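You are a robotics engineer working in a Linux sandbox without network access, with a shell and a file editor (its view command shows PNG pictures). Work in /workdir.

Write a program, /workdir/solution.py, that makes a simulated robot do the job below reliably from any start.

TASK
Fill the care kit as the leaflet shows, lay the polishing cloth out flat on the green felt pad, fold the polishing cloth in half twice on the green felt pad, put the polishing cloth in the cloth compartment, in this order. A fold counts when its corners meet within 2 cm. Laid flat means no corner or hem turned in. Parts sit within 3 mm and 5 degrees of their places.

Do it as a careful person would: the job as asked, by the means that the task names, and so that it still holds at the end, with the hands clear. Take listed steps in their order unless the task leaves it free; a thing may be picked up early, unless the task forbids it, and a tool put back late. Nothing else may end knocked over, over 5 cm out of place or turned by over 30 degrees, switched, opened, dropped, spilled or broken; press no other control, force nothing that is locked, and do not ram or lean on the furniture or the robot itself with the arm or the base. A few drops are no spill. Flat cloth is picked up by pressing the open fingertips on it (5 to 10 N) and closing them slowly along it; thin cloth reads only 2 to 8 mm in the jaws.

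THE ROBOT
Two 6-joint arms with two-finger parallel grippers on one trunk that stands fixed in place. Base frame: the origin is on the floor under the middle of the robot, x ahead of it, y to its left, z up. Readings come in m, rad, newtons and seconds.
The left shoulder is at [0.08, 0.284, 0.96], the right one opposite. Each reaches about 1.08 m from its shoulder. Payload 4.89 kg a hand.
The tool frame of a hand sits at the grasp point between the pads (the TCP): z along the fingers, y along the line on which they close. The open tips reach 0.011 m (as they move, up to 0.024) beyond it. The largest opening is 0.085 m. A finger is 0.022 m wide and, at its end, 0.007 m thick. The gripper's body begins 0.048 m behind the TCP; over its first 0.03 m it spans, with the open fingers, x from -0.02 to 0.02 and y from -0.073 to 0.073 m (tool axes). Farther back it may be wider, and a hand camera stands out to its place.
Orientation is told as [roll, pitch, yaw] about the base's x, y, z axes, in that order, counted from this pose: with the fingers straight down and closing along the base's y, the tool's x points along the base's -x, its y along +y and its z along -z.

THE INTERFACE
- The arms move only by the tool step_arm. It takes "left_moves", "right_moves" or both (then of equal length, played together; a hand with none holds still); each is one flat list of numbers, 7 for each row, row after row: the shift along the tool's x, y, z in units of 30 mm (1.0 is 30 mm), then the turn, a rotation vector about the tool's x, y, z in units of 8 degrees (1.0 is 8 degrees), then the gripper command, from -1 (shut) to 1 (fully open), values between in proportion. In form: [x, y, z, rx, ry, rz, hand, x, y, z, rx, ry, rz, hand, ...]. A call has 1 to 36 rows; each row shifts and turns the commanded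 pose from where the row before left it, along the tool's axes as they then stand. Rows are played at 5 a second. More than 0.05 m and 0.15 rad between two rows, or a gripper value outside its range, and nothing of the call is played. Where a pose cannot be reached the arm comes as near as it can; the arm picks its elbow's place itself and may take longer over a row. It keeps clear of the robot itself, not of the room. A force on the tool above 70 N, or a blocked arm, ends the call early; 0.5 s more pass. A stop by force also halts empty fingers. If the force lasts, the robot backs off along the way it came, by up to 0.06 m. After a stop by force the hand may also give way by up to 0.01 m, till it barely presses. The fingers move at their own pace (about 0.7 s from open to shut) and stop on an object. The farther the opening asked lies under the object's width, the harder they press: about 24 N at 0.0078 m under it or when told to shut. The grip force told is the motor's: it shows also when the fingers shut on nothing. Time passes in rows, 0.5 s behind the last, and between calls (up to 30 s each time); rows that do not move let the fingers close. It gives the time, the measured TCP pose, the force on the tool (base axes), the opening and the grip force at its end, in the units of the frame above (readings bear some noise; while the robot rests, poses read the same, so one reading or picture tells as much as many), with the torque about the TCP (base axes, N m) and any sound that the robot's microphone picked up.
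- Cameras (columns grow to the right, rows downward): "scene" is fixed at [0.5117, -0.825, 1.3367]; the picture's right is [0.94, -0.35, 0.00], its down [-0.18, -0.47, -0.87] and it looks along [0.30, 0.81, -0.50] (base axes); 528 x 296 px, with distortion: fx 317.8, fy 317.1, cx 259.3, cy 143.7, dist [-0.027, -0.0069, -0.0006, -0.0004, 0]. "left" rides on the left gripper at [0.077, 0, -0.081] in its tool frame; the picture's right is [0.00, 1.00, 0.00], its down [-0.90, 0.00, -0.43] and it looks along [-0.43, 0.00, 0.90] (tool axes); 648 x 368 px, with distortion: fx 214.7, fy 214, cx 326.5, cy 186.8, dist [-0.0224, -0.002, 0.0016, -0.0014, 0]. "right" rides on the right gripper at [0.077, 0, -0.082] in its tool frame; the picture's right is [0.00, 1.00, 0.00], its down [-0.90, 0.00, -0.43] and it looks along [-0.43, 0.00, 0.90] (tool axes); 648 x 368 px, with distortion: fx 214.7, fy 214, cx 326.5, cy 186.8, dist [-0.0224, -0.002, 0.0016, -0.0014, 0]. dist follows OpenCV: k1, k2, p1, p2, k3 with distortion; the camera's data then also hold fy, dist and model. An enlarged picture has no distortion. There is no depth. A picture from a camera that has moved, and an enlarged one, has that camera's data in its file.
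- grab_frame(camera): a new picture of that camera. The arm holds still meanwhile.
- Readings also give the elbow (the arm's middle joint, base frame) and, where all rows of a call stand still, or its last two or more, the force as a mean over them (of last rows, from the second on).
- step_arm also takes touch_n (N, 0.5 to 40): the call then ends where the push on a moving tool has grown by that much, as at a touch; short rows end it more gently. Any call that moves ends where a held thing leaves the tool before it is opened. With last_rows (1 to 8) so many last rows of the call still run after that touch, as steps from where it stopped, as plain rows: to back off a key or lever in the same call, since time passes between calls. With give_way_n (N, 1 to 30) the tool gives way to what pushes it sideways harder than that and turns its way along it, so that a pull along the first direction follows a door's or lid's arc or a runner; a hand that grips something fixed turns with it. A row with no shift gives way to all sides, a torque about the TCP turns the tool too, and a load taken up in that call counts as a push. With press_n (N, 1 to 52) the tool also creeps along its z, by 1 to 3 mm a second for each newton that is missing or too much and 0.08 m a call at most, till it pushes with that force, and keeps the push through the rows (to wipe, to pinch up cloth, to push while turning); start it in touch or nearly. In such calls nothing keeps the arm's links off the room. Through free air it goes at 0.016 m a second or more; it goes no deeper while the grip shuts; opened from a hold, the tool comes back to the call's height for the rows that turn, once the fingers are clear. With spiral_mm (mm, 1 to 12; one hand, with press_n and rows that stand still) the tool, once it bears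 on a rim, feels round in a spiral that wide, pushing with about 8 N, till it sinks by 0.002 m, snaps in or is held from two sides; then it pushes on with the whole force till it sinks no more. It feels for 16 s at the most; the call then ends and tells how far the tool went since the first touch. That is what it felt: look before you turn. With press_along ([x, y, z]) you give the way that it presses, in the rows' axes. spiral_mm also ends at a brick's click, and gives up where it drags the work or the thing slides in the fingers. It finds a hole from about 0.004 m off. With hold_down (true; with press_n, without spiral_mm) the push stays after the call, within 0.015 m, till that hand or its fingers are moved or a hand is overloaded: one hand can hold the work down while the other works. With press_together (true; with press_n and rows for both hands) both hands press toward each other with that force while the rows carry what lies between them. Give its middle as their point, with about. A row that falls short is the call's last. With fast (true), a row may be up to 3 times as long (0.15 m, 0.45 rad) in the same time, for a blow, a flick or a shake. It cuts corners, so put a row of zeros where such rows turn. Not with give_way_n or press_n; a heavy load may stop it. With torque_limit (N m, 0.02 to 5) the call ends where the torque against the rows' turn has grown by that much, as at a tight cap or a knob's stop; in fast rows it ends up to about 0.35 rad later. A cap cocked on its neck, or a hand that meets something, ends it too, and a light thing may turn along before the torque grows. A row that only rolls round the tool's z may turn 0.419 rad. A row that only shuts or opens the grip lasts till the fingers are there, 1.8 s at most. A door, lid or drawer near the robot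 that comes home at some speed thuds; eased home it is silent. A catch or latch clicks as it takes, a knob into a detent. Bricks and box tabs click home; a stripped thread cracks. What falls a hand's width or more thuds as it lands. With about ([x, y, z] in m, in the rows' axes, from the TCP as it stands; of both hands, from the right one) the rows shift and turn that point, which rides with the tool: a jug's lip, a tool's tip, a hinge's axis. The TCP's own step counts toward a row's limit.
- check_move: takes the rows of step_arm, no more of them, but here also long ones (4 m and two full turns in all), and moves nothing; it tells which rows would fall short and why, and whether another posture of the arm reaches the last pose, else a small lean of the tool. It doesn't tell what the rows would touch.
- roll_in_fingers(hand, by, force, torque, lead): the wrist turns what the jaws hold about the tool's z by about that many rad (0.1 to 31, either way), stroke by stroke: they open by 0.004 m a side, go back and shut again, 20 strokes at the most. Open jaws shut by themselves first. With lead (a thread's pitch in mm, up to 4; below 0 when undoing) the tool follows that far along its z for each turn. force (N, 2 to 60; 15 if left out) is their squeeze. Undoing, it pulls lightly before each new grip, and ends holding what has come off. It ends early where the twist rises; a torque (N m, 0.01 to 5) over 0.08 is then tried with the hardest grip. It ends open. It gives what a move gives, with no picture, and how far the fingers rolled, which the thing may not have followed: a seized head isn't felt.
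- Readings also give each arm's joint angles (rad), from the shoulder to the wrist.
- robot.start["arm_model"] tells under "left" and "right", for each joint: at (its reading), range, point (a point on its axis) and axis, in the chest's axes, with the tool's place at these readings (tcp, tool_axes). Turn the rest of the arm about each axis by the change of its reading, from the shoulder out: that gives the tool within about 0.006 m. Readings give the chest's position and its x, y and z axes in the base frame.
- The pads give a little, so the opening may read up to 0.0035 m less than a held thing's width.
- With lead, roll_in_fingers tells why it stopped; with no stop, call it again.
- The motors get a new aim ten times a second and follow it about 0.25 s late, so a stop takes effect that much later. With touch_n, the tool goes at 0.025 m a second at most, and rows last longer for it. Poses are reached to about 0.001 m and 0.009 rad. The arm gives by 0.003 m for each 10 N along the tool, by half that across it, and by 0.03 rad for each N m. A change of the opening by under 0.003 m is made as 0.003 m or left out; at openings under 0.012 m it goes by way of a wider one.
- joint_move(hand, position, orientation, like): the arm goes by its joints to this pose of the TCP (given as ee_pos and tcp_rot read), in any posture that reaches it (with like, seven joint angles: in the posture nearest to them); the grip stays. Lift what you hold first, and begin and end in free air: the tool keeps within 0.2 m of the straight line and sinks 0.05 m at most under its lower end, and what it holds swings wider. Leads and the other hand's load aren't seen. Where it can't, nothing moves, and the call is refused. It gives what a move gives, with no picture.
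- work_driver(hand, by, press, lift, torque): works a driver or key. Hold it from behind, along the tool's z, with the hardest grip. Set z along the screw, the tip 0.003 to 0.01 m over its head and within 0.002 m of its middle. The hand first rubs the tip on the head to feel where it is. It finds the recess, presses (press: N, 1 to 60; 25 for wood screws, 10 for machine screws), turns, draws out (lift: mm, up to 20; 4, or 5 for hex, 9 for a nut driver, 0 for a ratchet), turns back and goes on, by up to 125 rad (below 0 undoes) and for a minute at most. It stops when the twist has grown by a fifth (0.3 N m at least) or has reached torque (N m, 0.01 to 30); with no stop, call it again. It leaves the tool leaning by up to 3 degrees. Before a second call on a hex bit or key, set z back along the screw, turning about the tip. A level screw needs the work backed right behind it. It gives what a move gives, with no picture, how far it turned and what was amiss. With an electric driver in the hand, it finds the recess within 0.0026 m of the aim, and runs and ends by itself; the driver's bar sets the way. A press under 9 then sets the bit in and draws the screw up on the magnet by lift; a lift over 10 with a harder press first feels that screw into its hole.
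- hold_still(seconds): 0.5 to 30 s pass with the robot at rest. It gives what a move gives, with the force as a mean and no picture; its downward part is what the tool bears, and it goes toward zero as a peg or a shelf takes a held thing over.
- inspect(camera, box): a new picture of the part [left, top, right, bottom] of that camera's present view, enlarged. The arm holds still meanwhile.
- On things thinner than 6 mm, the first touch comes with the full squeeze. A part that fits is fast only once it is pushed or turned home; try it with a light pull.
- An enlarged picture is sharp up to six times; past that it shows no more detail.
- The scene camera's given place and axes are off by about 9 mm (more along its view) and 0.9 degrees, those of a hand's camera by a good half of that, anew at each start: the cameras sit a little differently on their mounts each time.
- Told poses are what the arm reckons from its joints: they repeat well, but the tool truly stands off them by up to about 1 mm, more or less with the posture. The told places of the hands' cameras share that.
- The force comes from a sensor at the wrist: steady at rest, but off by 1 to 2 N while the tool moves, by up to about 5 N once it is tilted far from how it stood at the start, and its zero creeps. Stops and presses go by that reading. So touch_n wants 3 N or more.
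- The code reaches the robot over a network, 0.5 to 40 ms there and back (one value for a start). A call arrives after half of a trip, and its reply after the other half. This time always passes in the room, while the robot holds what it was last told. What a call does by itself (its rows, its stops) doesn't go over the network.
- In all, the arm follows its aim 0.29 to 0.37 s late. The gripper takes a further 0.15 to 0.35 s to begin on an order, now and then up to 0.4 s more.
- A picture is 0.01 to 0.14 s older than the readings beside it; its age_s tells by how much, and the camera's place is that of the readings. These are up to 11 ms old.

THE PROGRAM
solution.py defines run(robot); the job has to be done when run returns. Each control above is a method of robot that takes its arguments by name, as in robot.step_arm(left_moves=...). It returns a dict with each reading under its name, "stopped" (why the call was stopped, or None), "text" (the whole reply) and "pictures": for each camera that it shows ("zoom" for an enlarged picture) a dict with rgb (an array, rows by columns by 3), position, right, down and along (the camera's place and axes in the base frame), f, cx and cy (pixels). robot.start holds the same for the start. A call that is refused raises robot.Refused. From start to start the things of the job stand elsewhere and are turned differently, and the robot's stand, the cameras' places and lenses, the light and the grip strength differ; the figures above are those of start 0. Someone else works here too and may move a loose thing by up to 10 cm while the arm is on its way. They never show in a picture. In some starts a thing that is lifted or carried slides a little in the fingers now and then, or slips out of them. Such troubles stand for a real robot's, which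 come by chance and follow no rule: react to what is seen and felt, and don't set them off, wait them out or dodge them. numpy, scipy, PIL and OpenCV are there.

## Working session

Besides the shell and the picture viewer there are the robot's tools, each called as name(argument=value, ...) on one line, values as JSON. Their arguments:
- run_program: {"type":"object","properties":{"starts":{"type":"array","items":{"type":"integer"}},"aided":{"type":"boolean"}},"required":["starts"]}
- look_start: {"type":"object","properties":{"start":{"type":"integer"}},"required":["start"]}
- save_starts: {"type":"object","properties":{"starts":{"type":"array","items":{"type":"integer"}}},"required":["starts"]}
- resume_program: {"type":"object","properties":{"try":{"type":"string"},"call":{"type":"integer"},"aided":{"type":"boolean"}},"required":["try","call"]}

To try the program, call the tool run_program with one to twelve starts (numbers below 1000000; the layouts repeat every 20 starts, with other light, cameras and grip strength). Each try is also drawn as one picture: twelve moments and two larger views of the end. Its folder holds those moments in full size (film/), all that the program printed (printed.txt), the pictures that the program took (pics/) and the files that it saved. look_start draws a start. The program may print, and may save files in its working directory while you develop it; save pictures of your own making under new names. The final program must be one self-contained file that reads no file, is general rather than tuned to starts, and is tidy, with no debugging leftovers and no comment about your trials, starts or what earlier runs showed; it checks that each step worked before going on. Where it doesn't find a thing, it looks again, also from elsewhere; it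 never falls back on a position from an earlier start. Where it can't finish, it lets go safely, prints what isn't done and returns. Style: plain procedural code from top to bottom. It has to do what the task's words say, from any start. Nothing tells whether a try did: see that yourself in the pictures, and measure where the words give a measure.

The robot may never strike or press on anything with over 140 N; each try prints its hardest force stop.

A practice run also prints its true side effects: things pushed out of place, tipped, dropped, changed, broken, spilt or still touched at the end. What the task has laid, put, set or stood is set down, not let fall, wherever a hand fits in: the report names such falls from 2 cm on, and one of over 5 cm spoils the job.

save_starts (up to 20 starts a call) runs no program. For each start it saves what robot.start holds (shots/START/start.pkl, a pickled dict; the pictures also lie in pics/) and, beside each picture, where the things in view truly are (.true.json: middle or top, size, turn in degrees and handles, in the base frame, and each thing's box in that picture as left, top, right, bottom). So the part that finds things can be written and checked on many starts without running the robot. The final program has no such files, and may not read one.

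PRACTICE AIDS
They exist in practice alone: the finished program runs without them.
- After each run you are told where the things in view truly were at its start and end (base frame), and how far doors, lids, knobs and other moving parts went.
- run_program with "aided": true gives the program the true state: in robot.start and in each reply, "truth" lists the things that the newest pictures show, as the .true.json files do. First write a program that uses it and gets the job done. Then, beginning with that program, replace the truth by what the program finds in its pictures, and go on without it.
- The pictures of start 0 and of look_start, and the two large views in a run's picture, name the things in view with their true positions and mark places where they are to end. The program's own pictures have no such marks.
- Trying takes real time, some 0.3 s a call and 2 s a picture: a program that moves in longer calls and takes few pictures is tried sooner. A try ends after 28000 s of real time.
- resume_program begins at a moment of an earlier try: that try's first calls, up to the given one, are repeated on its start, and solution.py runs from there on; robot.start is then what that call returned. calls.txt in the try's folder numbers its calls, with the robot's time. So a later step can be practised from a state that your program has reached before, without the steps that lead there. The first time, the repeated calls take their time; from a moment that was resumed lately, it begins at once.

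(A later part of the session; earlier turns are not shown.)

```bash
cd /workdir && cat src/35_survey.py src/40_kit.py dev/dbg.py dev/r_f.py dev/r_cloth.py mk.sh
```

```text
# ---------------------------------------------------------------- getting to know the bench

TOUCH_GAP = 0.0016


class Stuck(Exception):
    """The job cannot go on."""


def view_pose(hand, place, x, y, z, yaw=0.0, lean=0.0):
    return reachable(hand, placed(place, vec(x, y, z)), place[3] + yaw, lean * heading(place[3])[:2])


def park(hand):
    """Take a hand up and off to its own side."""
    q = here(hand)
    high = max(q[2], S["table"] + 0.2)
    side = S["pad"][1] + (0.36 if hand == "left" else -0.5)
    move(hand, reachable(hand, at_height(q, high), q[3]), pose(vec(S["edge"], side, S["table"] + 0.25)), step=0.048)


def sight_pad():
    pic = prepared(S["robot"].start["pictures"]["left"], "left", here("left"), opening("left"))
    for y, lean in ((0.2, (0, 0)), (0.3, (0.3, -0.3)), (0.4, (0.3, 0.3))):
        pad = find_pad(pic, 0.75)
        if pad is not None:
            return pad
        move("left", pose(vec(0.65, y, 1.1), 0, lean), width=0)
        pic = look("left")
    raise Stuck("the felt pad was not found")


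def feel_table():
    """The table's height, from a touch on the pad."""
    spot = placed(S["pad"], vec(-0.06, 0.05, 0))
    move("left", pose(spot + 0.04 * UP), step=0.048)
    move("left", pose(spot - 0.05 * UP), step=0.005, touch_n=3)
    if not touched():
        raise Stuck("the felt pad is not where it was seen")
    return here("left")[2] - PAD_SIZE[2] - TOUCH_GAP


def sight_tray(near, hidden=lambda: []):
    """The tray's place, seen from above a point or else from both sides of it."""
    for aside in (0.0, -0.15, 0.15):
        move("right", view_pose("right", vec(*near[:2], S["table"], 0), -0.15, aside, 0.24, 0, -0.1), step=0.048)
        tray = find_tray(without([look("right")], hidden()), near, 0.25)
        if tray is not None:
            return tray
    raise Stuck("the tray was not found")


def overview(aside=0.0):
    """Two pictures of the table's front part, from which the loose parts are placed."""
    pics = []
    tray = vec(*S["tray"][:3], 0)
    for y in sorted((0.08, -0.22), key=lambda y: abs(tray[1] + y - here("right")[1])):
        q = view_pose("right", tray, -0.15 + abs(aside), y + aside, 0.22, 3 * aside, -0.2)
        move("right", q, step=0.048, width=0)
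        pics.append(look("right"))
    if S["end"] is None:
        start = vec(S["edge"] + 0.12, tray[1] - 0.18, S["table"])
        end = table_ends(pics, start, vec(0, -1, 0), np.linspace(-0.1, 0.1, 21))
        S["end"] = start[1] - (end or 0.4)
    spot_parts(pics, tray[:3] + (-0.08, -0.05, 0), 0.45)


def survey():
    """Find the pad, the table and the tray, and with them how the hand cameras truly sit."""
    S.update(packed=[], loose={}, pockets=POCKETS, end=None)
    S["pad"] = sight_pad()
    move("left", view_pose("left", S["pad"], -0.06, 0, 0.24), step=0.048, width=0)
    S["grey"].clear()
    pics = {"left": [look("left")], "right": []}
    again = find_pad(pics["left"][0], S["pad"][2])
    S["pad"] = S["pad"] if again is None else again
    S["pad"][2] = S["table"] = feel_table()
    move("left", shifted(here("left"), 0.1 * UP), step=0.048)
    S["grip"]["right"] = 0
    S["tray"] = sight_tray(S["pad"][:3] + (0.05, -0.4, 0))
    for left, right in (((-0.04, 0.02, 0.22, 1.4), (-0.03, -0.10, 0.13, 1.4)),
                        ((-0.08, 0.10, 0.12, 0, 0.5), (-0.06, -0.08, 0.24, 0, 0.45)),
                        ((-0.04, 0.00, 0.22, -1.5), (-0.03, -0.13, 0.13, -1.4))):
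        follow({"left": [view_pose("left", S["pad"], *left)], "right": [view_pose("right", S["tray"], *right)]}, 0.048)
        for hand in HANDS:
            pics[hand].append(look(hand))
    S["pad"] = fit_edges(pics["left"], S["pad"], pad_model, (0.02, 0.008, 0.004), calibrate=True)[0]
    S["tray"] = fit_edges(pics["right"], S["tray"], tray_model, (0.016, 0.008, 0.004, 0.003), calibrate=True)[0]
    rim = placed(S["pad"], vec(-PAD_SIZE[0] / 2, 0, 0))
    corrected = [aimed(pic, S["mount"]["left"]) for pic in pics["left"]]
    margin = table_ends(corrected, rim, vec(-1, 0, 0), np.linspace(-0.15, 0.15, 31))
    if margin is None:
        raise Stuck("the table's front edge was not found")
    S["edge"] = rim[0] - margin
    park("left")


# ---------------------------------------------------------------- filling the kit

CAMERA_BOX = ((0.02, 0.0, -0.14), (0.10, 0.035, -0.09))
HOVER = 0.118
POCKET_DEPTH = TRAY_PLATE - TRAY_FLOOR


def tray_rims():
    """Points on the tops of the tray's walls and of its divider."""
    rims = [rectangle_edges((0, 0), np.subtract(TRAY_SIZE[:2], 2 * inset), z, 0.004, 0)[0]
            for inset in (0, TRAY_WALL) for z in (TRAY_SIZE[2], TRAY_SIZE[2] - 0.006)]
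    divider = [(x, y, TRAY_SIZE[2]) for x in np.arange(-0.096, 0.097, 0.004) for y in (-0.031, -0.025)]
    return placed(S["tray"], np.concatenate(rims + [divider]))


def obstacles(but=None):
    return np.concatenate([tray_rims()] + packed_shapes(0) + loose_shapes(but, 0))


def clearance(q, width, points, more=()):
    """The least gap between these points and the hand."""
    local = (points[np.linalg.norm(points[:, :2] - q[:2], axis=1) < 0.13] - q[:3]) @ tool_axes(q)
    local[:, 1] = np.abs(local[:, 1])
    gap = 0.05
    for low, high in (*finger_boxes(width), CAMERA_BOX, *more):
        out = np.maximum(low - local, local - high)
        gap = (np.linalg.norm(np.maximum(out, 0), axis=1) + np.minimum(out.max(1), 0)).min(initial=gap)
    return gap


def grasp_pose(name, place, grasp):
    """The hand's pose on a part that stands at a place. It leans only in the plane of the pads."""
    yaw = place[3] + grasp["turn"]
    height = PARTS[name]["hold"] + 0.011 * abs(np.sin(grasp["lean"])) - tip_shortfall(grasp["width"])
    return pose(place[:3] + grasp["along"] * heading(yaw) + height * UP, yaw, grasp["lean"] * heading(yaw)[:2])


def within_reach(q):
    outward = arm_plane("right", q[:3])
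    return abs(q[3] - outward) < 2.9 and all(stretch("right", shifted(q, z * UP)) < LONGEST_STRETCH for z in (0, 0.1))


def plan_grasp(name, goal):
    """The grasp, and the turns of the part at both ends, that leave the fingers the most room."""
    part, place, near = PARTS[name], S["loose"][name], obstacles(but=name)
    if np.size(part["size"]) == 1:
        kinds = [dict(turn=0.0, along=0.0, width=part["width"])]
        starts, ends = np.radians(range(-130, 131, 10)), goal[3] + np.radians(range(-100, 101, 5))
    else:
        kinds = [dict(turn=0.0, along=a, width=part["size"][1]) for a in (0, -0.012, 0.012, -0.022, 0.022)]
        kinds += [dict(turn=QUARTER, along=0.0, width=part["size"][0])]
        starts, ends = wrap(place[3], np.pi) + np.pi * vec(-1, 0, 1), goal[3] + np.pi * vec(-1, 0)
    options = []
    for kind in kinds:
        for end in ends:
            for lean in np.arange(0, 0.45, 0.03) * np.sign(np.cos(end + kind["turn"] - arm_plane("right", goal[:3]))):
                grasp = dict(kind, lean=lean, end=end - goal[3])
                q = grasp_pose(name, vec(*goal[:3], end), grasp)
                if within_reach(q) and abs(q[3]) < 2:
                    room = clearance(q, kind["width"] + 0.005, near)
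                    worth = min(room, 0.004) - 0.0004 * abs(q[3]) - 0.004 * abs(lean) - 0.05 * abs(kind["along"])
                    options.append((worth - 0.003 * (kind["width"] > 0.07), room, grasp))
                    break
    best = None
    for worth, room, grasp in sorted(options, key=lambda option: -option[0])[:8]:
        for start in starts:
            for spare in (0.02, 0.012):
                trial = dict(grasp, start=start, open=min(grasp["width"] + spare, WIDEST))
                q = grasp_pose(name, vec(*place[:3], start), trial)
                if within_reach(q):
                    gap = clearance(q, trial["open"], near)
                    total = worth + min(gap, 0.008) + 0.1 * spare - 0.0005 * abs(start - goal[3] - grasp["end"])
                    if best is None or total > best[0]:
                        best = (total, dict(trial, room=min(room, gap)))


def start_place(name, grasp):
    place = S["loose"][name]
    is_round = np.size(PARTS[name]["size"]) == 1
    return vec(*place[:3], grasp["start"] + (0 if is_round else wrap(place[3] - grasp["start"], np.pi)))


def rise(hand, z):
    q = here(hand)
    if q[2] < z - 0.005:
        move(hand, shifted(q, (z - q[2]) * UP))


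def pick_part(name, goal):
    """Take hold of a part. Returns the grasp, or None if the part was not where it had been seen."""
    grasp = plan_grasp(name, goal)
    for _ in range(3):
        if grasp is None:
            return None
        seen = S["loose"][name]
        q = grasp_pose(name, start_place(name, grasp), grasp)
        move("right", shifted(q, (S["table"] + HOVER - q[2]) * UP), step=0.048, width=grasp["open"])
        pic = look("right", seen[:3] + 0.03 * UP, 0.24)
        if not parts_unmoved(pic):
            return None
        S["loose"][name], met = fit_part(without([pic], loose_shapes(but=name))[0], name, S["loose"][name])
        if met < 0.35:
            return None
        q = grasp_pose(name, start_place(name, grasp), grasp)
        if apart(seen, S["loose"][name]) < 0.012 and \
                clearance(q, grasp["open"], obstacles(but=name)) > min(grasp["room"], 0.004) - 0.002:
            break
        grasp = plan_grasp(name, goal)
    else:
        return None
    clear = shifted(q, (PARTS[name]["height"] - PARTS[name]["hold"] + 0.012) * UP)
    move("right", clear)
    move("right", q, step=0.005, touch_n=5)
    if S["now"]["stopped"]:
        return None
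    settle("right", q)
    set_grip(["right"], 0)
    if abs(opening("right") - grasp["width"] + 0.001) > 0.004:
        set_grip(["right"], grasp["open"])
        return None
    return grasp


def held_place(name, grasp):
    """Where the part in the right hand is, going by the hand's pose."""
    q = here("right")
    yaw = q[3] - grasp["turn"]
    return vec(*(q[:3] - grasp_pose(name, vec(0, 0, 0, yaw), grasp)[:3]), yaw)


def carry_part(name, grasp, q):
    """Bring the held part over a pose, no higher than what stands on the way demands."""
    part, start, near = PARTS[name], here("right"), obstacles(but=name)
    half = np.max(part["size"]) / 2 + abs(grasp["along"])
    load = ((-half, 0, -0.03), (half, half, part["hold"] + half * abs(grasp["lean"])))
    for lift in np.arange(0.042, 0.12, 0.006):
        a, b = (shifted(p, (start[2] + lift - p[2]) * UP) for p in (start, q))
        if min(clearance(a + (b - a) * k, grasp["width"], near, [load]) for k in np.linspace(0.1, 0.9, 25)) > 0.006:
            break
    return move("right", a, step=0.02) and move("right", b, step=0.03)


def tray_unmoved(pic, hidden=()):
    """Whether the tray, which lies loose, is still at its place."""
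    masked = without([pic], packed_shapes() + loose_shapes() + list(hidden))
    place, met = fit_edges(masked, S["tray"], tray_model, (0.005, 0.003, 0.002))
    return met > 0.5 and apart(place, S["tray"]) < 0.005


def seat_part(name, grasp):
    """Lower the held part into its pocket, feeling for the pocket if it lands on the rim."""
    goal = pocket_place(name) + (0, 0, 0, grasp["end"])
    q = grasp_pose(name, goal, grasp)
    above = shifted(q, (POCKET_DEPTH + 0.007) * UP)
    move("right", above, step=0.02)
    settle("right", above)
    move("right", shifted(q, -0.003 * UP), step=0.003, touch_n=4)
    if here("right")[2] - q[2] > 0.6 * POCKET_DEPTH:
        down = tool_axes(q).T @ -UP
        move("right", here("right"), press_n=8, spiral_mm=4, press_along=[float(v) for v in down])
    if here("right")[2] - q[2] > 0.003:
        move("right", shifted(here("right"), (q[2] - 0.002 - here("right")[2]) * UP), step=0.003, touch_n=6)
    return here("right")[2] - q[2] < 0.6 * POCKET_DEPTH and opening("right") > grasp["width"] - 0.006


def pack_part(name):
    grasp = pick_part(name, pocket_place(name))
    if grasp is None:
        return False
    del S["loose"][name]
    goal = pocket_place(name) + (0, 0, 0, grasp["end"])
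    if carry_part(name, grasp, grasp_pose(name, goal, grasp)):
        def in_hand():
            return [part_points(name, held_place(name, grasp), 0.006)]
        if not tray_unmoved(look("right", goal[:3], 0.26), in_hand()):
            S["tray"] = sight_tray(S["tray"][:3], in_hand)
            carry_part(name, grasp, grasp_pose(name, pocket_place(name) + (0, 0, 0, grasp["end"]), grasp))
        if seat_part(name, grasp):
            S["packed"].append(name)
    set_grip(["right"], grasp["width"] + 0.005)
    return name in S["packed"]


def fill_kit():
    overview()
    for name in PARTS:
        for attempt in range(4):
            if attempt or name not in S["loose"]:
                overview((0, 0, 0.06, -0.06)[attempt])
            done = name in S["loose"] and pack_part(name)
            rise("right", S["table"] + HOVER)
            if done:
                break



# ---- dev helpers
import pickle, time, sys, traceback
D = dict(n=0, calls=0, truth={}, t0=time.time())
def log(*a):
    with open('log.txt', 'a') as f: print(*a, file=f)
def r3(v, k=4): return np.round(np.array(v, float), k).tolist()
def who():
    return '/'.join([f.name for f in traceback.extract_stack()[:-2] if f.name not in ('follow', 'move', '<module>', 'run', 'look', 'call', 'wrapped', '<lambda>', '<listcomp>','<dictcomp>') and f.filename == who.__code__.co_filename][-2:])
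class Spy:
    def __init__(s, robot): s.r = robot; s.start = robot.start; s.Refused = robot.Refused
    def __getattr__(s, name):
        def call(**kw):
            r = getattr(s.r, name)(**kw); D['calls'] += 1
            D['truth'].update({t['name']: t for t in r.get('truth') or []})
            if name in ('grab_frame', 'inspect'):
                pic = dict(list(r['pictures'].values())[0]); h = kw['camera']; pic.update(hand=h, truth=r.get('truth'))
                if h in HANDS: pic.update(q=here(h), width=opening(h))
                pic['S'] = {k: v for k, v in S.items() if k not in ('robot', 'now') and not callable(v)}
                D['n'] += 1; D['last'] = r.get('truth'); tag = f"{D['n']:03d}_{who().split('/')[-1]}"
                pickle.dump(pic, open(tag + '.pkl', 'wb')); log(f"#{D['calls']} PIC {tag} {h}")
            else:
                old = S['now']; S['now'] = r
                for h in HANDS:
                    if h + '_moves' in kw or kw.get('hand') == h:
                        extra = [l[:160] for l in r['text'].split('\n') if not l.startswith(('chest', 'left joints', 'right joints', 'left_', 'right_', 't:', 'stopped'))]
                        log(f"#{D['calls']} t={r['t']:.1f} {who()} {h[0]} q={r3(here(h))} F={r[h+'_wrist_force']} w={r[h+'_width']}", (r['stopped'] or '')[:90], extra or '')
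                S['now'] = old
            return r
        return call
def keep(tag): pickle.dump({k: v for k, v in S.items() if k not in ('robot', 'now') and not callable(v)}, open(f'{tag}.state', 'wb')); log('STATE', tag, D['calls'])
def hook(name, after):
    f = globals()[name]
    def wrapped(*a, **k):
        out = f(*a, **k)
        try: after(out, *a, **k)
        except Exception as e: log('hook', name, repr(e))
        return out
    globals()[name] = wrapped
def seen(name): return {t['name']: t for t in D.get('last') or []}.get(name)
hook('fit_part', lambda o, pic, n, pl: log('   fit', n, r3(o[0]), round(o[1], 2), 'err', seen(n) and r3((o[0][:2] - seen(n)['centre'][:2]) * 1000, 1), seen(n) and seen(n)['centre']))
hook('tray_unmoved', lambda o, *a: log('   tray', o, r3(S['tray']), [(t['name'], t.get('centre'), t.get('yaw')) for t in D.get('last') or [] if 'tray' in t['name'] or (t['name'] in PARTS and t['name'] not in S['loose'] and t['name'] not in S['packed'])]))
hook('spot_parts', lambda o, *a: log('   spot', {n: round(apart(p, D['truth'][n]['centre']) * 1000) if n in D['truth'] else r3(p) for n, p in S['loose'].items()}))
hook('plan_grasp', lambda o, *a: log('   plan', o and {k: round(float(v), 3) for k, v in o.items()}))
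hook('survey', lambda o: (log('   survey', {k: r3(S[k]) for k in ('pad', 'tray', 'edge', 'table')}, {h: r3(S['mount'][h] * 1000, 1) for h in HANDS}), keep('survey')))
def spy(tag, at=None, size=0.5):
    pic = D.get('scene')
    if pic is None: pic = D['scene'] = dict(position=vec(0.5117,-0.825,1.3367), right=vec(.94,-.35,0), down=vec(-.18,-.47,-.87), along=vec(.3,.81,-.5))
    at = vec(S['pad'][0]-0.12, S['pad'][1]-0.03, 0.76) if at is None else at
    d = at - pic['position']; z = d @ pic['along']; u = 318*(d@pic['right'])/z+259; v = 317*(d@pic['down'])/z+144; s = 318*size/z/2
    r = S['robot'].r.inspect(camera='scene', box=[int(max(0,u-s*1.4)), int(max(0,v-s*0.8)), int(min(528,u+s*1.4)), int(min(296,v+s*0.8))]); D['calls'] += 1; D['n'] += 1
    pickle.dump(dict(rgb=r['pictures']['zoom']['rgb'][::-1,::-1]), open(f"{D['n']:03d}_spy_{tag}.pkl", 'wb'))
    t = {t['name']: t for t in r.get('truth') or []}.get('polishing cloth'); log(f"#{D['calls']} SPY", tag, t and (t['own_corners'], t['top_z'], t['lies_open']))
def cl():
    t = seen('polishing cloth'); return t and (t['own_corners'], t['top_z'], t['lies_open'])
hook('cloth_points', lambda o, *a: cl() and log('   cloth', cl(), gaps(seen('polishing cloth'))))
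def resume(robot, state):
    import base64
    S.clear(); S.update(pickle.loads(base64.b64decode(state))); S['robot'] = Spy(robot)
    S['now'] = robot.start if 'left_ee_pos' in robot.start else S['robot'].r.step_arm(left_moves=[0]*6+[2*S['grip']['left']/WIDEST-1])
    for h in HANDS: S['grip'][h] = 0 if opening(h) < 0.01 else opening(h)
def quick(robot):
    begin(Spy(robot)); T = {t['name']: t for t in robot.start['truth']}; p = T['green felt pad']['top']
    S.update(pad=vec(p[0], p[1], 0.74, 0), table=0.74, edge=p[0] - 0.2, tray=vec(p[0] + 0.067, p[1] - 0.385, 0.74, 0), packed=[], loose={}, pockets=POCKETS, end=-0.6)
    c = T['cork block']['centre']; D['seed'] = int(robot.start['pictures']['scene']['rgb'].sum()) % 100000
def peek(cam='scene', box=(100, 90, 300, 210), tag=None):
    r = S['robot'].r.inspect(camera=cam, box=list(box)); D['calls'] += 1
    if tag: D['n'] += 1; pickle.dump(dict(rgb=r['pictures']['zoom']['rgb'][::-1,::-1]), open(f"{D['n']:03d}_spy_{tag}.pkl", 'wb'))
    return {t['name']: t for t in r.get('truth') or []}.get('polishing cloth')
def gaps(t):
    c = np.array(t['own_corners']); d = np.linalg.norm(c[:, None] - c, axis=-1) * 1000
    return sorted(np.round(d[np.triu_indices(4, 1)]).astype(int).tolist())
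def order():
    c = np.array(seen('polishing cloth')['own_corners']); m = c.mean(0)
    S['order'] = [int(np.argmax((c - m) @ heading((k + 0.5) * QUARTER))) for k in range(4)]
def signed(t=None, skew=0.0):
    """NL-FL, NR-FR, FR-FL in strip axes (along, across), mm"""
    t = t or seen('polishing cloth'); c = np.array(t['own_corners'])[S['order']] @ turn(skew) * 1000
    return dict(far=r3(c[0] - c[3], 0), near=r3(c[1] - c[2], 0), flap=r3(((c[1] + c[2]) - (c[0] + c[3])) / 2, 0), gaps=gaps(t), top=t['top_z'], open=t['lies_open'])
def spy_pinch():
    for h, i, j in (('left', 0, 3), ('right', 1, 2)):
        t = peek() if h == 'left' else t
        if t:
            d = np.linalg.norm((np.array(t['own_corners'])[S['order']] - here(h)[:3])[:, :2], axis=1) * 1000
            print('   pinch', h, 'top', round(d[i]), 'bottom', round(d[j]), 'w', opening(h))
hook('wing_spans', lambda o, *a: log('   spans', r3(o, 3)))
hook('corners_of', lambda o, p: log('   corners', r3(o[0][:, :2], 3), 'blunt', round(o[1], 3), 'area', round(area(p) / SIDE ** 2, 3)))
def run(robot):
    resume(robot, STATE)
    c = corners_of(cloth_points(look_down("left", S["pad"][:3], 0.3, 0.5), S["pad"][:3], 0.26, pad_top() + 0.001))[0]
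    print('fold1', fold_once(c)); park('right')
    s = sight_strip(); keep('strip'); print(signed())
    print('fold2', fold_again(s)); park('right')
    p = sight_packet(); keep('packet'); print(signed())
    print(S['now']['t'], round(time.time() - D['t0']))
def run(robot):
    begin(Spy(robot)); survey(); print(S['now']['t'], round(time.time() - D['t0']))
    c = spread_cloth(); order(); keep('flat'); print('err', r3((c - np.array(seen('polishing cloth')['own_corners'])[S['order']])[:, :2] * 1000, 0), cl())
    print('fold1', fold_once(c)); park('right')
    s = sight_strip(); keep('strip'); print(signed())
    print('fold2', fold_again(s))
    p = sight_packet(); keep('packet'); print(signed())
    print(S['now']['t'], round(time.time() - D['t0']))
#!/bin/bash
cd /workdir; cat src/*.py dev/dbg.py > solution.py; [ -n "$2" ] && python3 dev/st.py "$2" >> solution.py; cat dev/$1.py >> solution.py; python3 -m py_compile solution.py
```

```bash
cd /workdir && cat src/20_vision.py src/30_find.py
```

```text
# ---------------------------------------------------------------- pictures and geometry

# How far a hand camera may sit off its told place (m) and axes (rad).
MOUNT_SPREAD = vec(0.003, 0.003, 0.008, 0.006, 0.006, 0.006)

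# Colours as ranges of log(red / green), log(green / blue) and log(brightness), against the table's grey.
TONES = {
    "felt": ((-2.0, -0.13), (-0.1, 0.6), (-1.0, 2.0)),
    "pine": ((-0.04, 0.22), (0.10, 0.50), (0.45, 3.0)),
    "beech": ((0.06, 0.32), (0.17, 0.48), (0.55, 3.0)),
    "cork": ((0.17, 0.42), (0.27, 0.60), (0.45, 3.0)),
    "yellow": ((-0.10, 0.30), (0.33, 3.0), (0.15, 3.0)),
    "brown": ((0.28, 1.00), (0.33, 2.0), (-0.3, 0.80)),
    "red": ((0.50, 2.00), (-0.02, 0.40), (-0.2, 2.0)),
    "black": ((-0.20, 0.25), (-0.20, 0.28), (-4.0, -0.55)),
    "cloth": ((0.02, 0.45), (0.28, 3.0), (-0.9, 3.0)),
    "table": ((-0.10, 0.12), (-0.10, 0.12), (-0.9, 0.45)),
}


def aimed(pic, mount):
    """The picture with its camera's place and axes corrected by a mount error."""
    axes = np.column_stack([pic["right"], pic["down"], pic["along"]])
    focal = vec(pic["f"], pic.get("fy", pic["f"]))
    return dict(pic, eye=pic["position"] + axes @ mount[:3], focal=focal,
                axes=axes @ Rotation.from_rotvec(mount[3:]).as_matrix())


def distorted(pic, xy):
    k1, k2, p1, p2, k3 = pic.get("dist", (0, 0, 0, 0, 0))
    x, y = xy[..., 0], xy[..., 1]
    r2 = np.minimum(x * x + y * y, 4.0)
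    k = 1 + r2 * (k1 + r2 * (k2 + r2 * k3))
    return np.stack([x * k + 2 * p1 * x * y + p2 * (r2 + 2 * x * x),
                     y * k + 2 * p2 * x * y + p1 * (r2 + 2 * y * y)], -1)


def project(pic, points):
    local = (points - pic["eye"]) @ pic["axes"]
    xy = local[..., :2] / np.maximum(local[..., 2:], 1e-3)
    return distorted(pic, xy) * pic["focal"] + (pic["cx"], pic["cy"])


def rays(pic, pixels):
    seen = (np.asarray(pixels, float) - (pic["cx"], pic["cy"])) / pic["focal"]
    xy = seen
    for _ in range(6):
        xy = xy + seen - distorted(pic, xy)
    return np.concatenate([xy, np.ones_like(xy[..., :1])], -1) @ pic["axes"].T


def on_level(pic, pixels, z):
    """Where the lines of sight through these pixels meet the height z."""
    ray = rays(pic, pixels)
    return pic["eye"] + ray * ((z - pic["eye"][2]) / np.minimum(ray[..., 2], -1e-3))[..., None]


def sample(pic, image, points):
    pixels = project(pic, points).astype(np.float32)
    flat = pixels.reshape(-1, pixels.shape[-2], 2)
    values = cv2.remap(image, flat[..., 0], flat[..., 1], cv2.INTER_LINEAR)
    return values.reshape(pixels.shape[:-1] + image.shape[2:])


def grid(centre, half, z, cell):
    """Points of a level square; rows run along x and columns along y."""
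    steps = np.arange(-round(half / cell), round(half / cell) + 1) * cell
    x, y = np.meshgrid(centre[0] + steps, centre[1] + steps, indexing="ij")
    return np.stack([x, y, np.full_like(x, z)], -1)


def box_corners(low, high):
    return np.array([(x, y, z) for x in (low[0], high[0]) for y in (low[1], high[1]) for z in (low[2], high[2])])


def blot(pic, mask, points):
    pixels = np.clip(project(pic, points), -5000, 5000)
    cv2.fillConvexPoly(mask, cv2.convexHull(np.round(pixels).astype(np.int32)), 0)


def prepared(pic, hand, q, width):
    """A hand camera's picture, with its colours balanced and a mask of what the fingers leave free."""
    pic = aimed(pic, S["mount"][hand])
    free = np.ones(pic["rgb"].shape[:2], np.float32)
    for low, high in finger_boxes(width):
        for side in (1, -1):
            corners = box_corners(np.subtract(low, 0.003), np.add(high, 0.003)) * (1, side, 1)
            blot(pic, free, q[:3] + corners @ tool_axes(q).T)
    colour = cv2.GaussianBlur(pic["rgb"].astype(np.float32), (0, 0), 0.7) + 4
    light = colour.mean(-1)
    dim = (free > 0) & (light > 30) & (light < 140)
    if hand not in S["grey"]:
        plain = dim & (np.ptp(colour, axis=-1) < 0.3 * light) & (colour[..., 1] < 1.12 * colour[..., 0])
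        S["grey"][hand] = np.median(colour[plain], 0)
    relative = np.log(colour / S["grey"][hand])
    tones = np.dstack([relative[..., 0] - relative[..., 1], relative[..., 1] - relative[..., 2], relative.max(-1)])
    plain = dim & (np.abs(tones[..., :2]).max(-1) < 0.08)
    level = np.median(tones[..., 2][plain]) if plain.mean() > 0.03 else 0.0
    tones[..., 2] -= level
    burnt_out = colour[..., :2] > 250
    tones[..., :2] = np.where(burnt_out, np.maximum(tones[..., :2], (0.08, 0.14)), tones[..., :2])
    balanced = np.exp(relative - level).astype(np.float32)
    return dict(pic, free=free, tones=tones.astype(np.float32), balanced=balanced, hand=hand)


def likeness(pic, tone):
    """For each pixel, from 0 to 1, how well it has this colour."""
    low, high = np.transpose(TONES[tone])
    inside = np.minimum(pic["tones"] - low, high - pic["tones"]) / (0.06, 0.08, 0.2)
    return np.clip(inside.min(-1) + 0.5, 0, 1).astype(np.float32)


def mix(pic, red, green, blue):
    return pic["balanced"] @ np.float32((red, green, blue))


def look(hand, at=None, size=None):
    """A picture from a hand; with a point and a size (m), an enlarged one of that place."""
    if at is None:
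        pic = S["robot"].grab_frame(camera=hand)["pictures"][hand]
    else:
        q = here(hand)
        axes = tool_axes(q)
        eye, view, lens, (rows, columns, _) = S["camera"][hand]
        camera = dict(lens, position=q[:3] + axes @ eye)
        camera.update(zip(("right", "down", "along"), (axes @ view).T))
        camera = aimed(camera, S["mount"][hand])
        rim = project(camera, at + size / 2 * np.array([heading(a) for a in np.arange(8) * np.pi / 4]))
        low = np.clip(rim.min(0), 0, (columns - 60, rows - 40))
        high = np.clip(rim.max(0), low + (60, 40), (columns, rows))
        pic = S["robot"].inspect(camera=hand, box=[int(v) for v in (*low, *high)])["pictures"]["zoom"]
    return prepared(pic, hand, here(hand), opening(hand))


def plan_view(pics, tone, centre, half, heights, cell, unseen=0.0, strict=False):
    """Map of where a colour stands at these heights; if strict, in every picture that sees the place."""
    least, total, count = 1.0, 0.0, 0
    for pic in pics:
        image = np.dstack([likeness(pic, tone) * pic["free"], pic["free"]])
        layer = np.mean([sample(pic, image, grid(centre, half, z, cell)) for z in heights], 0)
        seen = layer[..., 1] > 0.45
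        share = layer[..., 0] / np.maximum(layer[..., 1], 0.85)
        least, total, count = np.minimum(least, np.where(seen, share, 1)), total + seen * share, count + seen
    mean = total / np.maximum(count, 1)
    return np.where(count > 0, (least + mean) / 2 if strict else mean, unseen)


def best_match(plan, centre, cell, size, yaws, border, allowed=None):
    """Where a disc (size: diameter) or rectangle (size: two sides) stands out best on a map."""
    reach = int((np.linalg.norm(size) / 2 + border) / cell) + 2
    local = grid((0, 0), reach * cell, 0, cell)
    best = (-1.0, None, 0.0)
    for yaw in yaws:
        if np.size(size) == 1:
            beyond = np.linalg.norm(local, axis=-1) - size / 2
        else:
            beyond = (np.abs(local @ turn(yaw))[..., :2] - np.divide(size, 2)).max(-1)
        inside, ring = beyond < 0, (beyond > 0) & (beyond < border)
        kernel = (inside / inside.sum() - ring / ring.sum()).astype(np.float32)
        score = cv2.filter2D(plan.astype(np.float32), -1, kernel, borderType=cv2.BORDER_CONSTANT)
        if allowed is not None:
            score[~allowed] = -1
        index = np.unravel_index(score.argmax(), score.shape)
        if score[index] > best[0]:
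            best = (float(score[index]), centre[:2] + (vec(*index) - plan.shape[0] // 2) * cell, yaw)
    return best


def snap(pic, image, points, normals, reach):
    """Along each normal, the offset at which the image falls most steeply, and by how much."""
    offsets = np.linspace(-reach, reach, 41)
    lines = points[:, None] + offsets[None, :, None] * normals[:, None]
    profile = sample(pic, image, lines)
    pixel = np.linalg.norm(points - pic["eye"], axis=1).mean() / pic["focal"][0]
    slope = -ndimage.gaussian_filter1d(profile, max(1.0, 0.7 * pixel / (reach / 20)), order=1, mode="nearest")
    best = np.clip(slope.argmax(1), 1, 39)
    index = np.arange(len(points))
    before, peak, after = slope[index, best - 1], slope[index, best], slope[index, best + 1]
    fine = np.clip(0.5 * (before - after) / np.minimum(before - 2 * peak + after, -1e-9), -1, 1)
    span = int(np.clip(2.5 * pixel / (reach / 20), 4, 15))
    fall = profile[index, np.maximum(best - span, 0)] - profile[index, np.minimum(best + span, 40)]
    usable = (sample(pic, pic["free"], lines).min(1) > 0.99) & (best > 1) & (best < 39)
    return offsets[best] + fine * reach / 20, np.where(usable, fall, 0.0)


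def rectangle_edges(centre, size, z, spacing=0.008, margin=0.004):
    """Points along a level rectangle, with their outward normals."""
    points, normals = [], []
    for k in range(4):
        out, along = heading(k * QUARTER), heading((k + 1) * QUARTER)
        half = size[(k + 1) % 2] / 2 - margin
        for t in np.linspace(-half, half, int(2 * half / spacing) + 2):
            points.append(at_height(centre, z) + out * size[k % 2] / 2 + along * t)
            normals.append(out)
    return np.array(points), np.array(normals)


def circle_edges(centre, diameter, z, count=24):
    normals = np.array([heading(a) for a in np.arange(count) * 2 * np.pi / count])
    return at_height(centre, z) + normals * diameter / 2, normals


def placed(place, points):
    """Points of a thing that stands at place = [x, y, z, yaw], in the base frame."""
    return place[:3] + points @ turn(place[3]).T


def block_outline(pic, place, size, spacing=0.008):
    """The edges of a block that stand out against the table: its top's far ones and its foot's near ones."""
    points, normals = rectangle_edges((0, 0), size, size[2], spacing)
    facing = ((pic["eye"] - placed(place, points)) * (normals @ turn(place[3]).T)).sum(1) > 0
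    points[facing, 2] = 0
    return points, normals


def fit_edges(pics, place, model, reaches, free=(0, 1, 3), calibrate=False):
    """Move a thing's model till its edges lie on those in the pictures.

    model(pic, place) lists (image, points, normals, least fall) in the thing's own frame. With
    calibrate, the camera's mount error is fitted as well. Returns the place and the share of
    the edge points that were met.
    """
    place, free, hand = np.array(place, float), list(free), pics[0]["hand"]
    mount, met = S["mount"][hand], 0.0
    for reach in reaches:
        found, asked = [], 0
        for pic in pics:
            pic = aimed(pic, mount)
            for image, points, normals, least in model(pic, place):
                world, outward = placed(place, points), normals @ turn(place[3]).T
                offset, fall = snap(pic, image, world, outward, reach)
                good = fall > least
                asked += (sample(pic, pic["free"], world[None])[0] > 0.99).sum()
                pixels = project(pic, world + offset[:, None] * outward)
                found.append((pic, points[good], normals[good], pixels[good]))
        if sum(len(f[1]) for f in found) < 8:
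            return place, 0.0

        def misfit(x):
            trial = place.copy()
            trial[free] = x[:len(free)]
            out = []
            for pic, points, normals, pixels in found:
                world = placed(trial, points)
                seen = on_level(aimed(pic, x[len(free):] if calibrate else mount), pixels, world[:, 2])
                out.append(((seen - world) * (normals @ turn(trial[3]).T)).sum(1))
            return np.concatenate(out)

        x = np.r_[place[free], mount] if calibrate else place[free]
        prior = np.r_[np.zeros(len(free)), 0.0015 / MOUNT_SPREAD][:len(x)]
        error = misfit(x)
        slopes = np.column_stack([(misfit(x + 1e-4 * e) - error) / 1e-4 for e in np.eye(len(x))])
        change = np.zeros(len(x))
        for scale in np.geomspace(reach, max(reach / 8, 0.0005), 8):
            weight = 1 / (1 + ((error + slopes @ change) / scale) ** 2) ** 2
            normal = slopes.T @ (slopes * weight[:, None]) + np.diag(prior ** 2 + 1e-6)
            change = -np.linalg.solve(normal, slopes.T @ (weight * error) + prior ** 2 * x)
        x = x + change
        place[free] = x[:len(free)]
        mount = x[len(free):] if calibrate else mount
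        met = (np.abs(misfit(x)) < 0.0012).sum() / max(asked, 1)
    S["mount"][hand] = mount
    return place, met


# ---------------------------------------------------------------- the pad, the tray and the parts

PAD_SIZE = (0.346, 0.346, 0.003)
TRAY_SIZE = (0.202, 0.342, 0.034)
TRAY_FLOOR = 0.006
TRAY_PLATE = 0.022
TRAY_WALL = 0.006
COMPARTMENT = vec(0, 0.07, TRAY_FLOOR)
PLAY = 0.002

# The parts in the leaflet's order. size: diameter or sides; shape: heights with the share of that size
# there; shown: the rings of that shape that bear its colour; tone: that colour, and the heights at
# which to look for it; hold: height of the fingertips on the part; width: what the jaws close on.
STICK = dict(size=0.018, shape=((0, 1), (0.052, 1), (0.062, 0.67)), shown=(0, 1, 2),
             levels=(0.010, 0.020, 0.030, 0.040, 0.050), hold=0.034, width=0.018)
PARTS = {
    "wax tin": dict(size=0.056, shape=((0, 1), (0.023, 1), (0.030, 1)), shown=(1, 2),
                    tone="yellow", levels=(0.030,), hold=0.019, width=0.056),
    "cork block": dict(size=(0.080, 0.050), shape=((0, 1), (0.030, 1)), shown=(0, 1),
                       tone="cork", levels=(0.030,), hold=0.019, width=0.050),
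    "wax brush": dict(size=0.044, shape=((0, 1), (0.021, 1), (0.032, 1), (0.036, 0.64), (0.060, 0.64)), shown=(1, 2),
                      tone="beech", levels=(0.022, 0.032), hold=0.041, width=0.028),
    "oil bottle": dict(size=0.034, shape=((0, 1), (0.061, 1), (0.075, 0.62), (0.091, 0.62)), shown=(0, 1),
                       tone="brown", levels=(0.056, 0.064), hold=0.040, width=0.034),
    "red wax stick": dict(STICK, tone="red"),
    "yellow wax stick": dict(STICK, tone="yellow"),
    "black wax stick": dict(STICK, tone="black"),
}

for _part in PARTS.values():
    _part["height"] = _part["shape"][-1][0]

# For each colour, how well a part has to stand out, and the mix of red, green and blue that shows its edge.
LEAST_MATCH = {"yellow": 0.25, "cork": 0.45, "beech": 0.4, "brown": 0.15, "red": 0.25, "black": 0.15}
EDGE_MIX = {"yellow": (1, 0, -0.6), "cork": (1, 0, -0.6), "beech": (1, 0, -0.6), "brown": (2, 0, -1.7),
            "red": (2, -2, 0), "black": (-0.6, -0.6, -0.6)}

# The pockets in the tray's own frame.
POCKETS = {
    "wax tin": (0.058, -0.070), "cork block": (-0.030, -0.068), "wax brush": (0.060, -0.135),
    "oil bottle": (0.004, -0.135), "red wax stick": (-0.076, -0.151),
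    "yellow wax stick": (-0.076, -0.113), "black wax stick": (-0.043, -0.132),
}


def outline(size, z, centre=(0, 0)):
    if np.size(size) == 1:
        return circle_edges(centre, size, z, 32)
    return rectangle_edges(centre, size, z, spacing=0.006)


def pad_model(pic, place):
    return [(mix(pic, -1, 1, 0), *block_outline(pic, place, PAD_SIZE), 0.08)]


def tray_model(pic, place):
    wood = mix(pic, 1, 0, 0)
    edges = [(wood, *block_outline(pic, place, TRAY_SIZE), 0.3)]
    for name, centre in S["pockets"].items():
        if name not in S["packed"]:
            edges.append((-wood, *outline(np.add(PARTS[name]["size"], PLAY), TRAY_PLATE, centre), 0.09))
    return edges


def find_pad(pic, table):
    """The pad's place, from one picture; its known size tells the table's height."""
    centre, cell = pic["eye"][:2] + (0.2, 0), 0.004
    for _ in range(2):
        plan = plan_view([pic], "felt", centre, 0.6, [table], cell, unseen=0.35)
        score, spot, yaw = best_match(plan, centre, cell, PAD_SIZE[:2], np.radians(range(-30, 31, 3)), 0.03)
        if score < 0.45:
            return None
        place, met = fit_edges([pic], vec(*spot, table, yaw), pad_model, (0.02, 0.01, 0.005), (0, 1, 2, 3))
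        table = place[2]
    return place if met > 0.35 else None


def table_ends(pics, start, way, across):
    """How far the table's top goes on from a point, along lines that lie side by side."""
    ahead = np.arange(0.008, 0.6, 0.001)
    lines = start + across[:, None, None] * np.cross(UP, way) + ahead[None, :, None] * way
    ends = []
    for pic in pics:
        seen = sample(pic, pic["free"], lines) > 0.99
        top = seen & (sample(pic, likeness(pic, "table"), lines) > 0.5)
        beyond = ndimage.binary_opening(seen & ~top, np.ones((1, 5)))
        room = ndimage.binary_opening(~top, np.ones((1, 90)), border_value=1)
        edge = (beyond & room)[:, 1:] & top[:, :-1]
        ends += list(ahead[1:][edge.argmax(1)][edge.any(1)])
    return np.median(ends) if len(ends) > 8 else None


def find_tray(pics, near, half):
    cell, z = 0.003, S["table"] + TRAY_SIZE[2]
    plan = plan_view(pics, "pine", near, half + 0.22, [z], cell, unseen=0.4)
    allowed = np.abs(grid((0, 0), half + 0.22, 0, cell)).max(-1) < half
    score, spot, yaw = best_match(plan, near, cell, TRAY_SIZE[:2], np.radians(range(-45, 46, 3)), 0.02, allowed)
    fits = [fit_edges(pics, vec(*spot, S["table"], yaw + flip), tray_model, (0.016, 0.008, 0.004, 0.003))
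            for flip in (0, np.pi)]
    place, met = max(fits, key=lambda fit: fit[1])
    return place if score > 0.3 and met > 0.3 else None


def part_rings(name, rings=None, margin=0.0):
    """Points round a part at close heights, in its own frame, with their outward normals."""
    part = PARTS[name]
    heights, shares = np.transpose([part["shape"][k] for k in rings] if rings else part["shape"])
    levels = np.unique(np.r_[heights, np.arange(heights[0], heights[-1], 0.006)])
    found = [outline(np.multiply(part["size"], np.interp(z, heights, shares)) + 2 * margin, z) for z in levels]
    return np.concatenate([f[0] for f in found]), np.concatenate([f[1] for f in found])


def part_points(name, place, margin=0.0):
    return placed(place, part_rings(name, margin=margin)[0])


def without(pics, shapes):
    """The pictures with these convex things masked out."""
    pics = [dict(pic, free=pic["free"].copy()) for pic in pics]
    for pic in pics:
        for points in shapes:
            blot(pic, pic["free"], points)
    return pics


def tray_points(margin=0.0):
    half = np.divide(TRAY_SIZE, 2) + margin
    return placed(S["tray"], box_corners((-half[0], -half[1], 0), (half[0], half[1], TRAY_SIZE[2])))


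def foot_height(spot):
    on_pad = np.abs((at_height(spot, 0) - S["pad"][:3]) @ turn(S["pad"][3]))[:2].max() < PAD_SIZE[0] / 2
    return S["table"] + on_pad * PAD_SIZE[2]


def match_part(pics, name, centre, half, cell=0.002, foot=None):
    """The best place for an upright part near a point, and how well it stands out there."""
    part = PARTS[name]
    span = half + np.max(part["size"])
    slim = np.max(part["size"]) < 0.02
    heights = (foot or S["table"]) + vec(*part["levels"])
    plan = plan_view(pics, part["tone"], centre, span, heights, cell, strict=slim)
    cells = grid(centre, span, 0, cell)
    allowed = np.abs(cells[..., :2] - centre[:2]).max(-1) <= half
    allowed &= (cells[..., 0] > S["edge"]) & (cells[..., 1] > S["end"])
    yaws = [0.0] if np.size(part["size"]) == 1 else np.radians(range(-90, 90, 6))
    score, spot, yaw = best_match(plan, centre, cell, part["size"], yaws, 0.008, allowed)
    return score, None if spot is None else vec(*spot, foot or foot_height(spot), yaw)


def part_model(name):
    points, normals = part_rings(name, PARTS[name]["shown"])

    def model(pic, place):
        pixels = project(pic, placed(place, points))
        hull = ConvexHull(pixels).equations
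        depth = -(pixels @ hull[:, :2].T + hull[:, 2]).max(1)
        on_outline = depth < 0.0002 * pic["focal"][0] / np.linalg.norm(place[:3] - pic["eye"])
        return [(mix(pic, *EDGE_MIX[PARTS[name]["tone"]]), points[on_outline], normals[on_outline], 0.15)]
    return model


def fit_part(pic, name, place):
    free = (0, 1) if np.size(PARTS[name]["size"]) == 1 else (0, 1, 3)
    return fit_edges([pic], place, part_model(name), (0.006, 0.003, 0.002), free)


def pocket_place(name):
    return vec(*placed(S["tray"], vec(*S["pockets"][name], TRAY_FLOOR)), S["tray"][3])


def packed_shapes(margin=0.003):
    return [part_points(name, pocket_place(name), margin) for name in S["packed"]]


def loose_shapes(but=None, margin=0.003):
    return [part_points(name, place, margin) for name, place in S["loose"].items() if name != but]


def other_things(name):
    """What to mask out when looking for a part; for a black one also the shadows round the others' feet."""
    shapes = [tray_points(0.003)] + packed_shapes() + loose_shapes(name)
    if PARTS[name]["tone"] == "black":
        wide = [tray_points(0.012)] + loose_shapes(name, 0.012)
        shapes += [points[points[:, 2] < S["table"] + 0.005] for points in wide]
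    return shapes


def spot_parts(pics, centre, half):
    """Note where the loose parts stand, the large ones first so that they are not taken for small ones."""
    S["loose"] = {}
    for name in PARTS:
        if name not in S["packed"]:
            score, place = match_part(without(pics, other_things(name)), name, centre, half)
            if score > LEAST_MATCH[PARTS[name]["tone"]]:
                S["loose"][name] = place


def parts_unmoved(pic):
    """Refine the places of the loose parts in a picture. False if one of them has gone from its place."""
    for name, place in S["loose"].items():
        masked = without([pic], other_things(name))[0]
        if sample(masked, masked["free"], part_points(name, place)[None]).mean() > 0.6:
            score, found = match_part([masked], name, place, 0.03, 0.001)
            if score < 0.8 * LEAST_MATCH[PARTS[name]["tone"]]:
                return False
            S["loose"][name] = found
    return True
```

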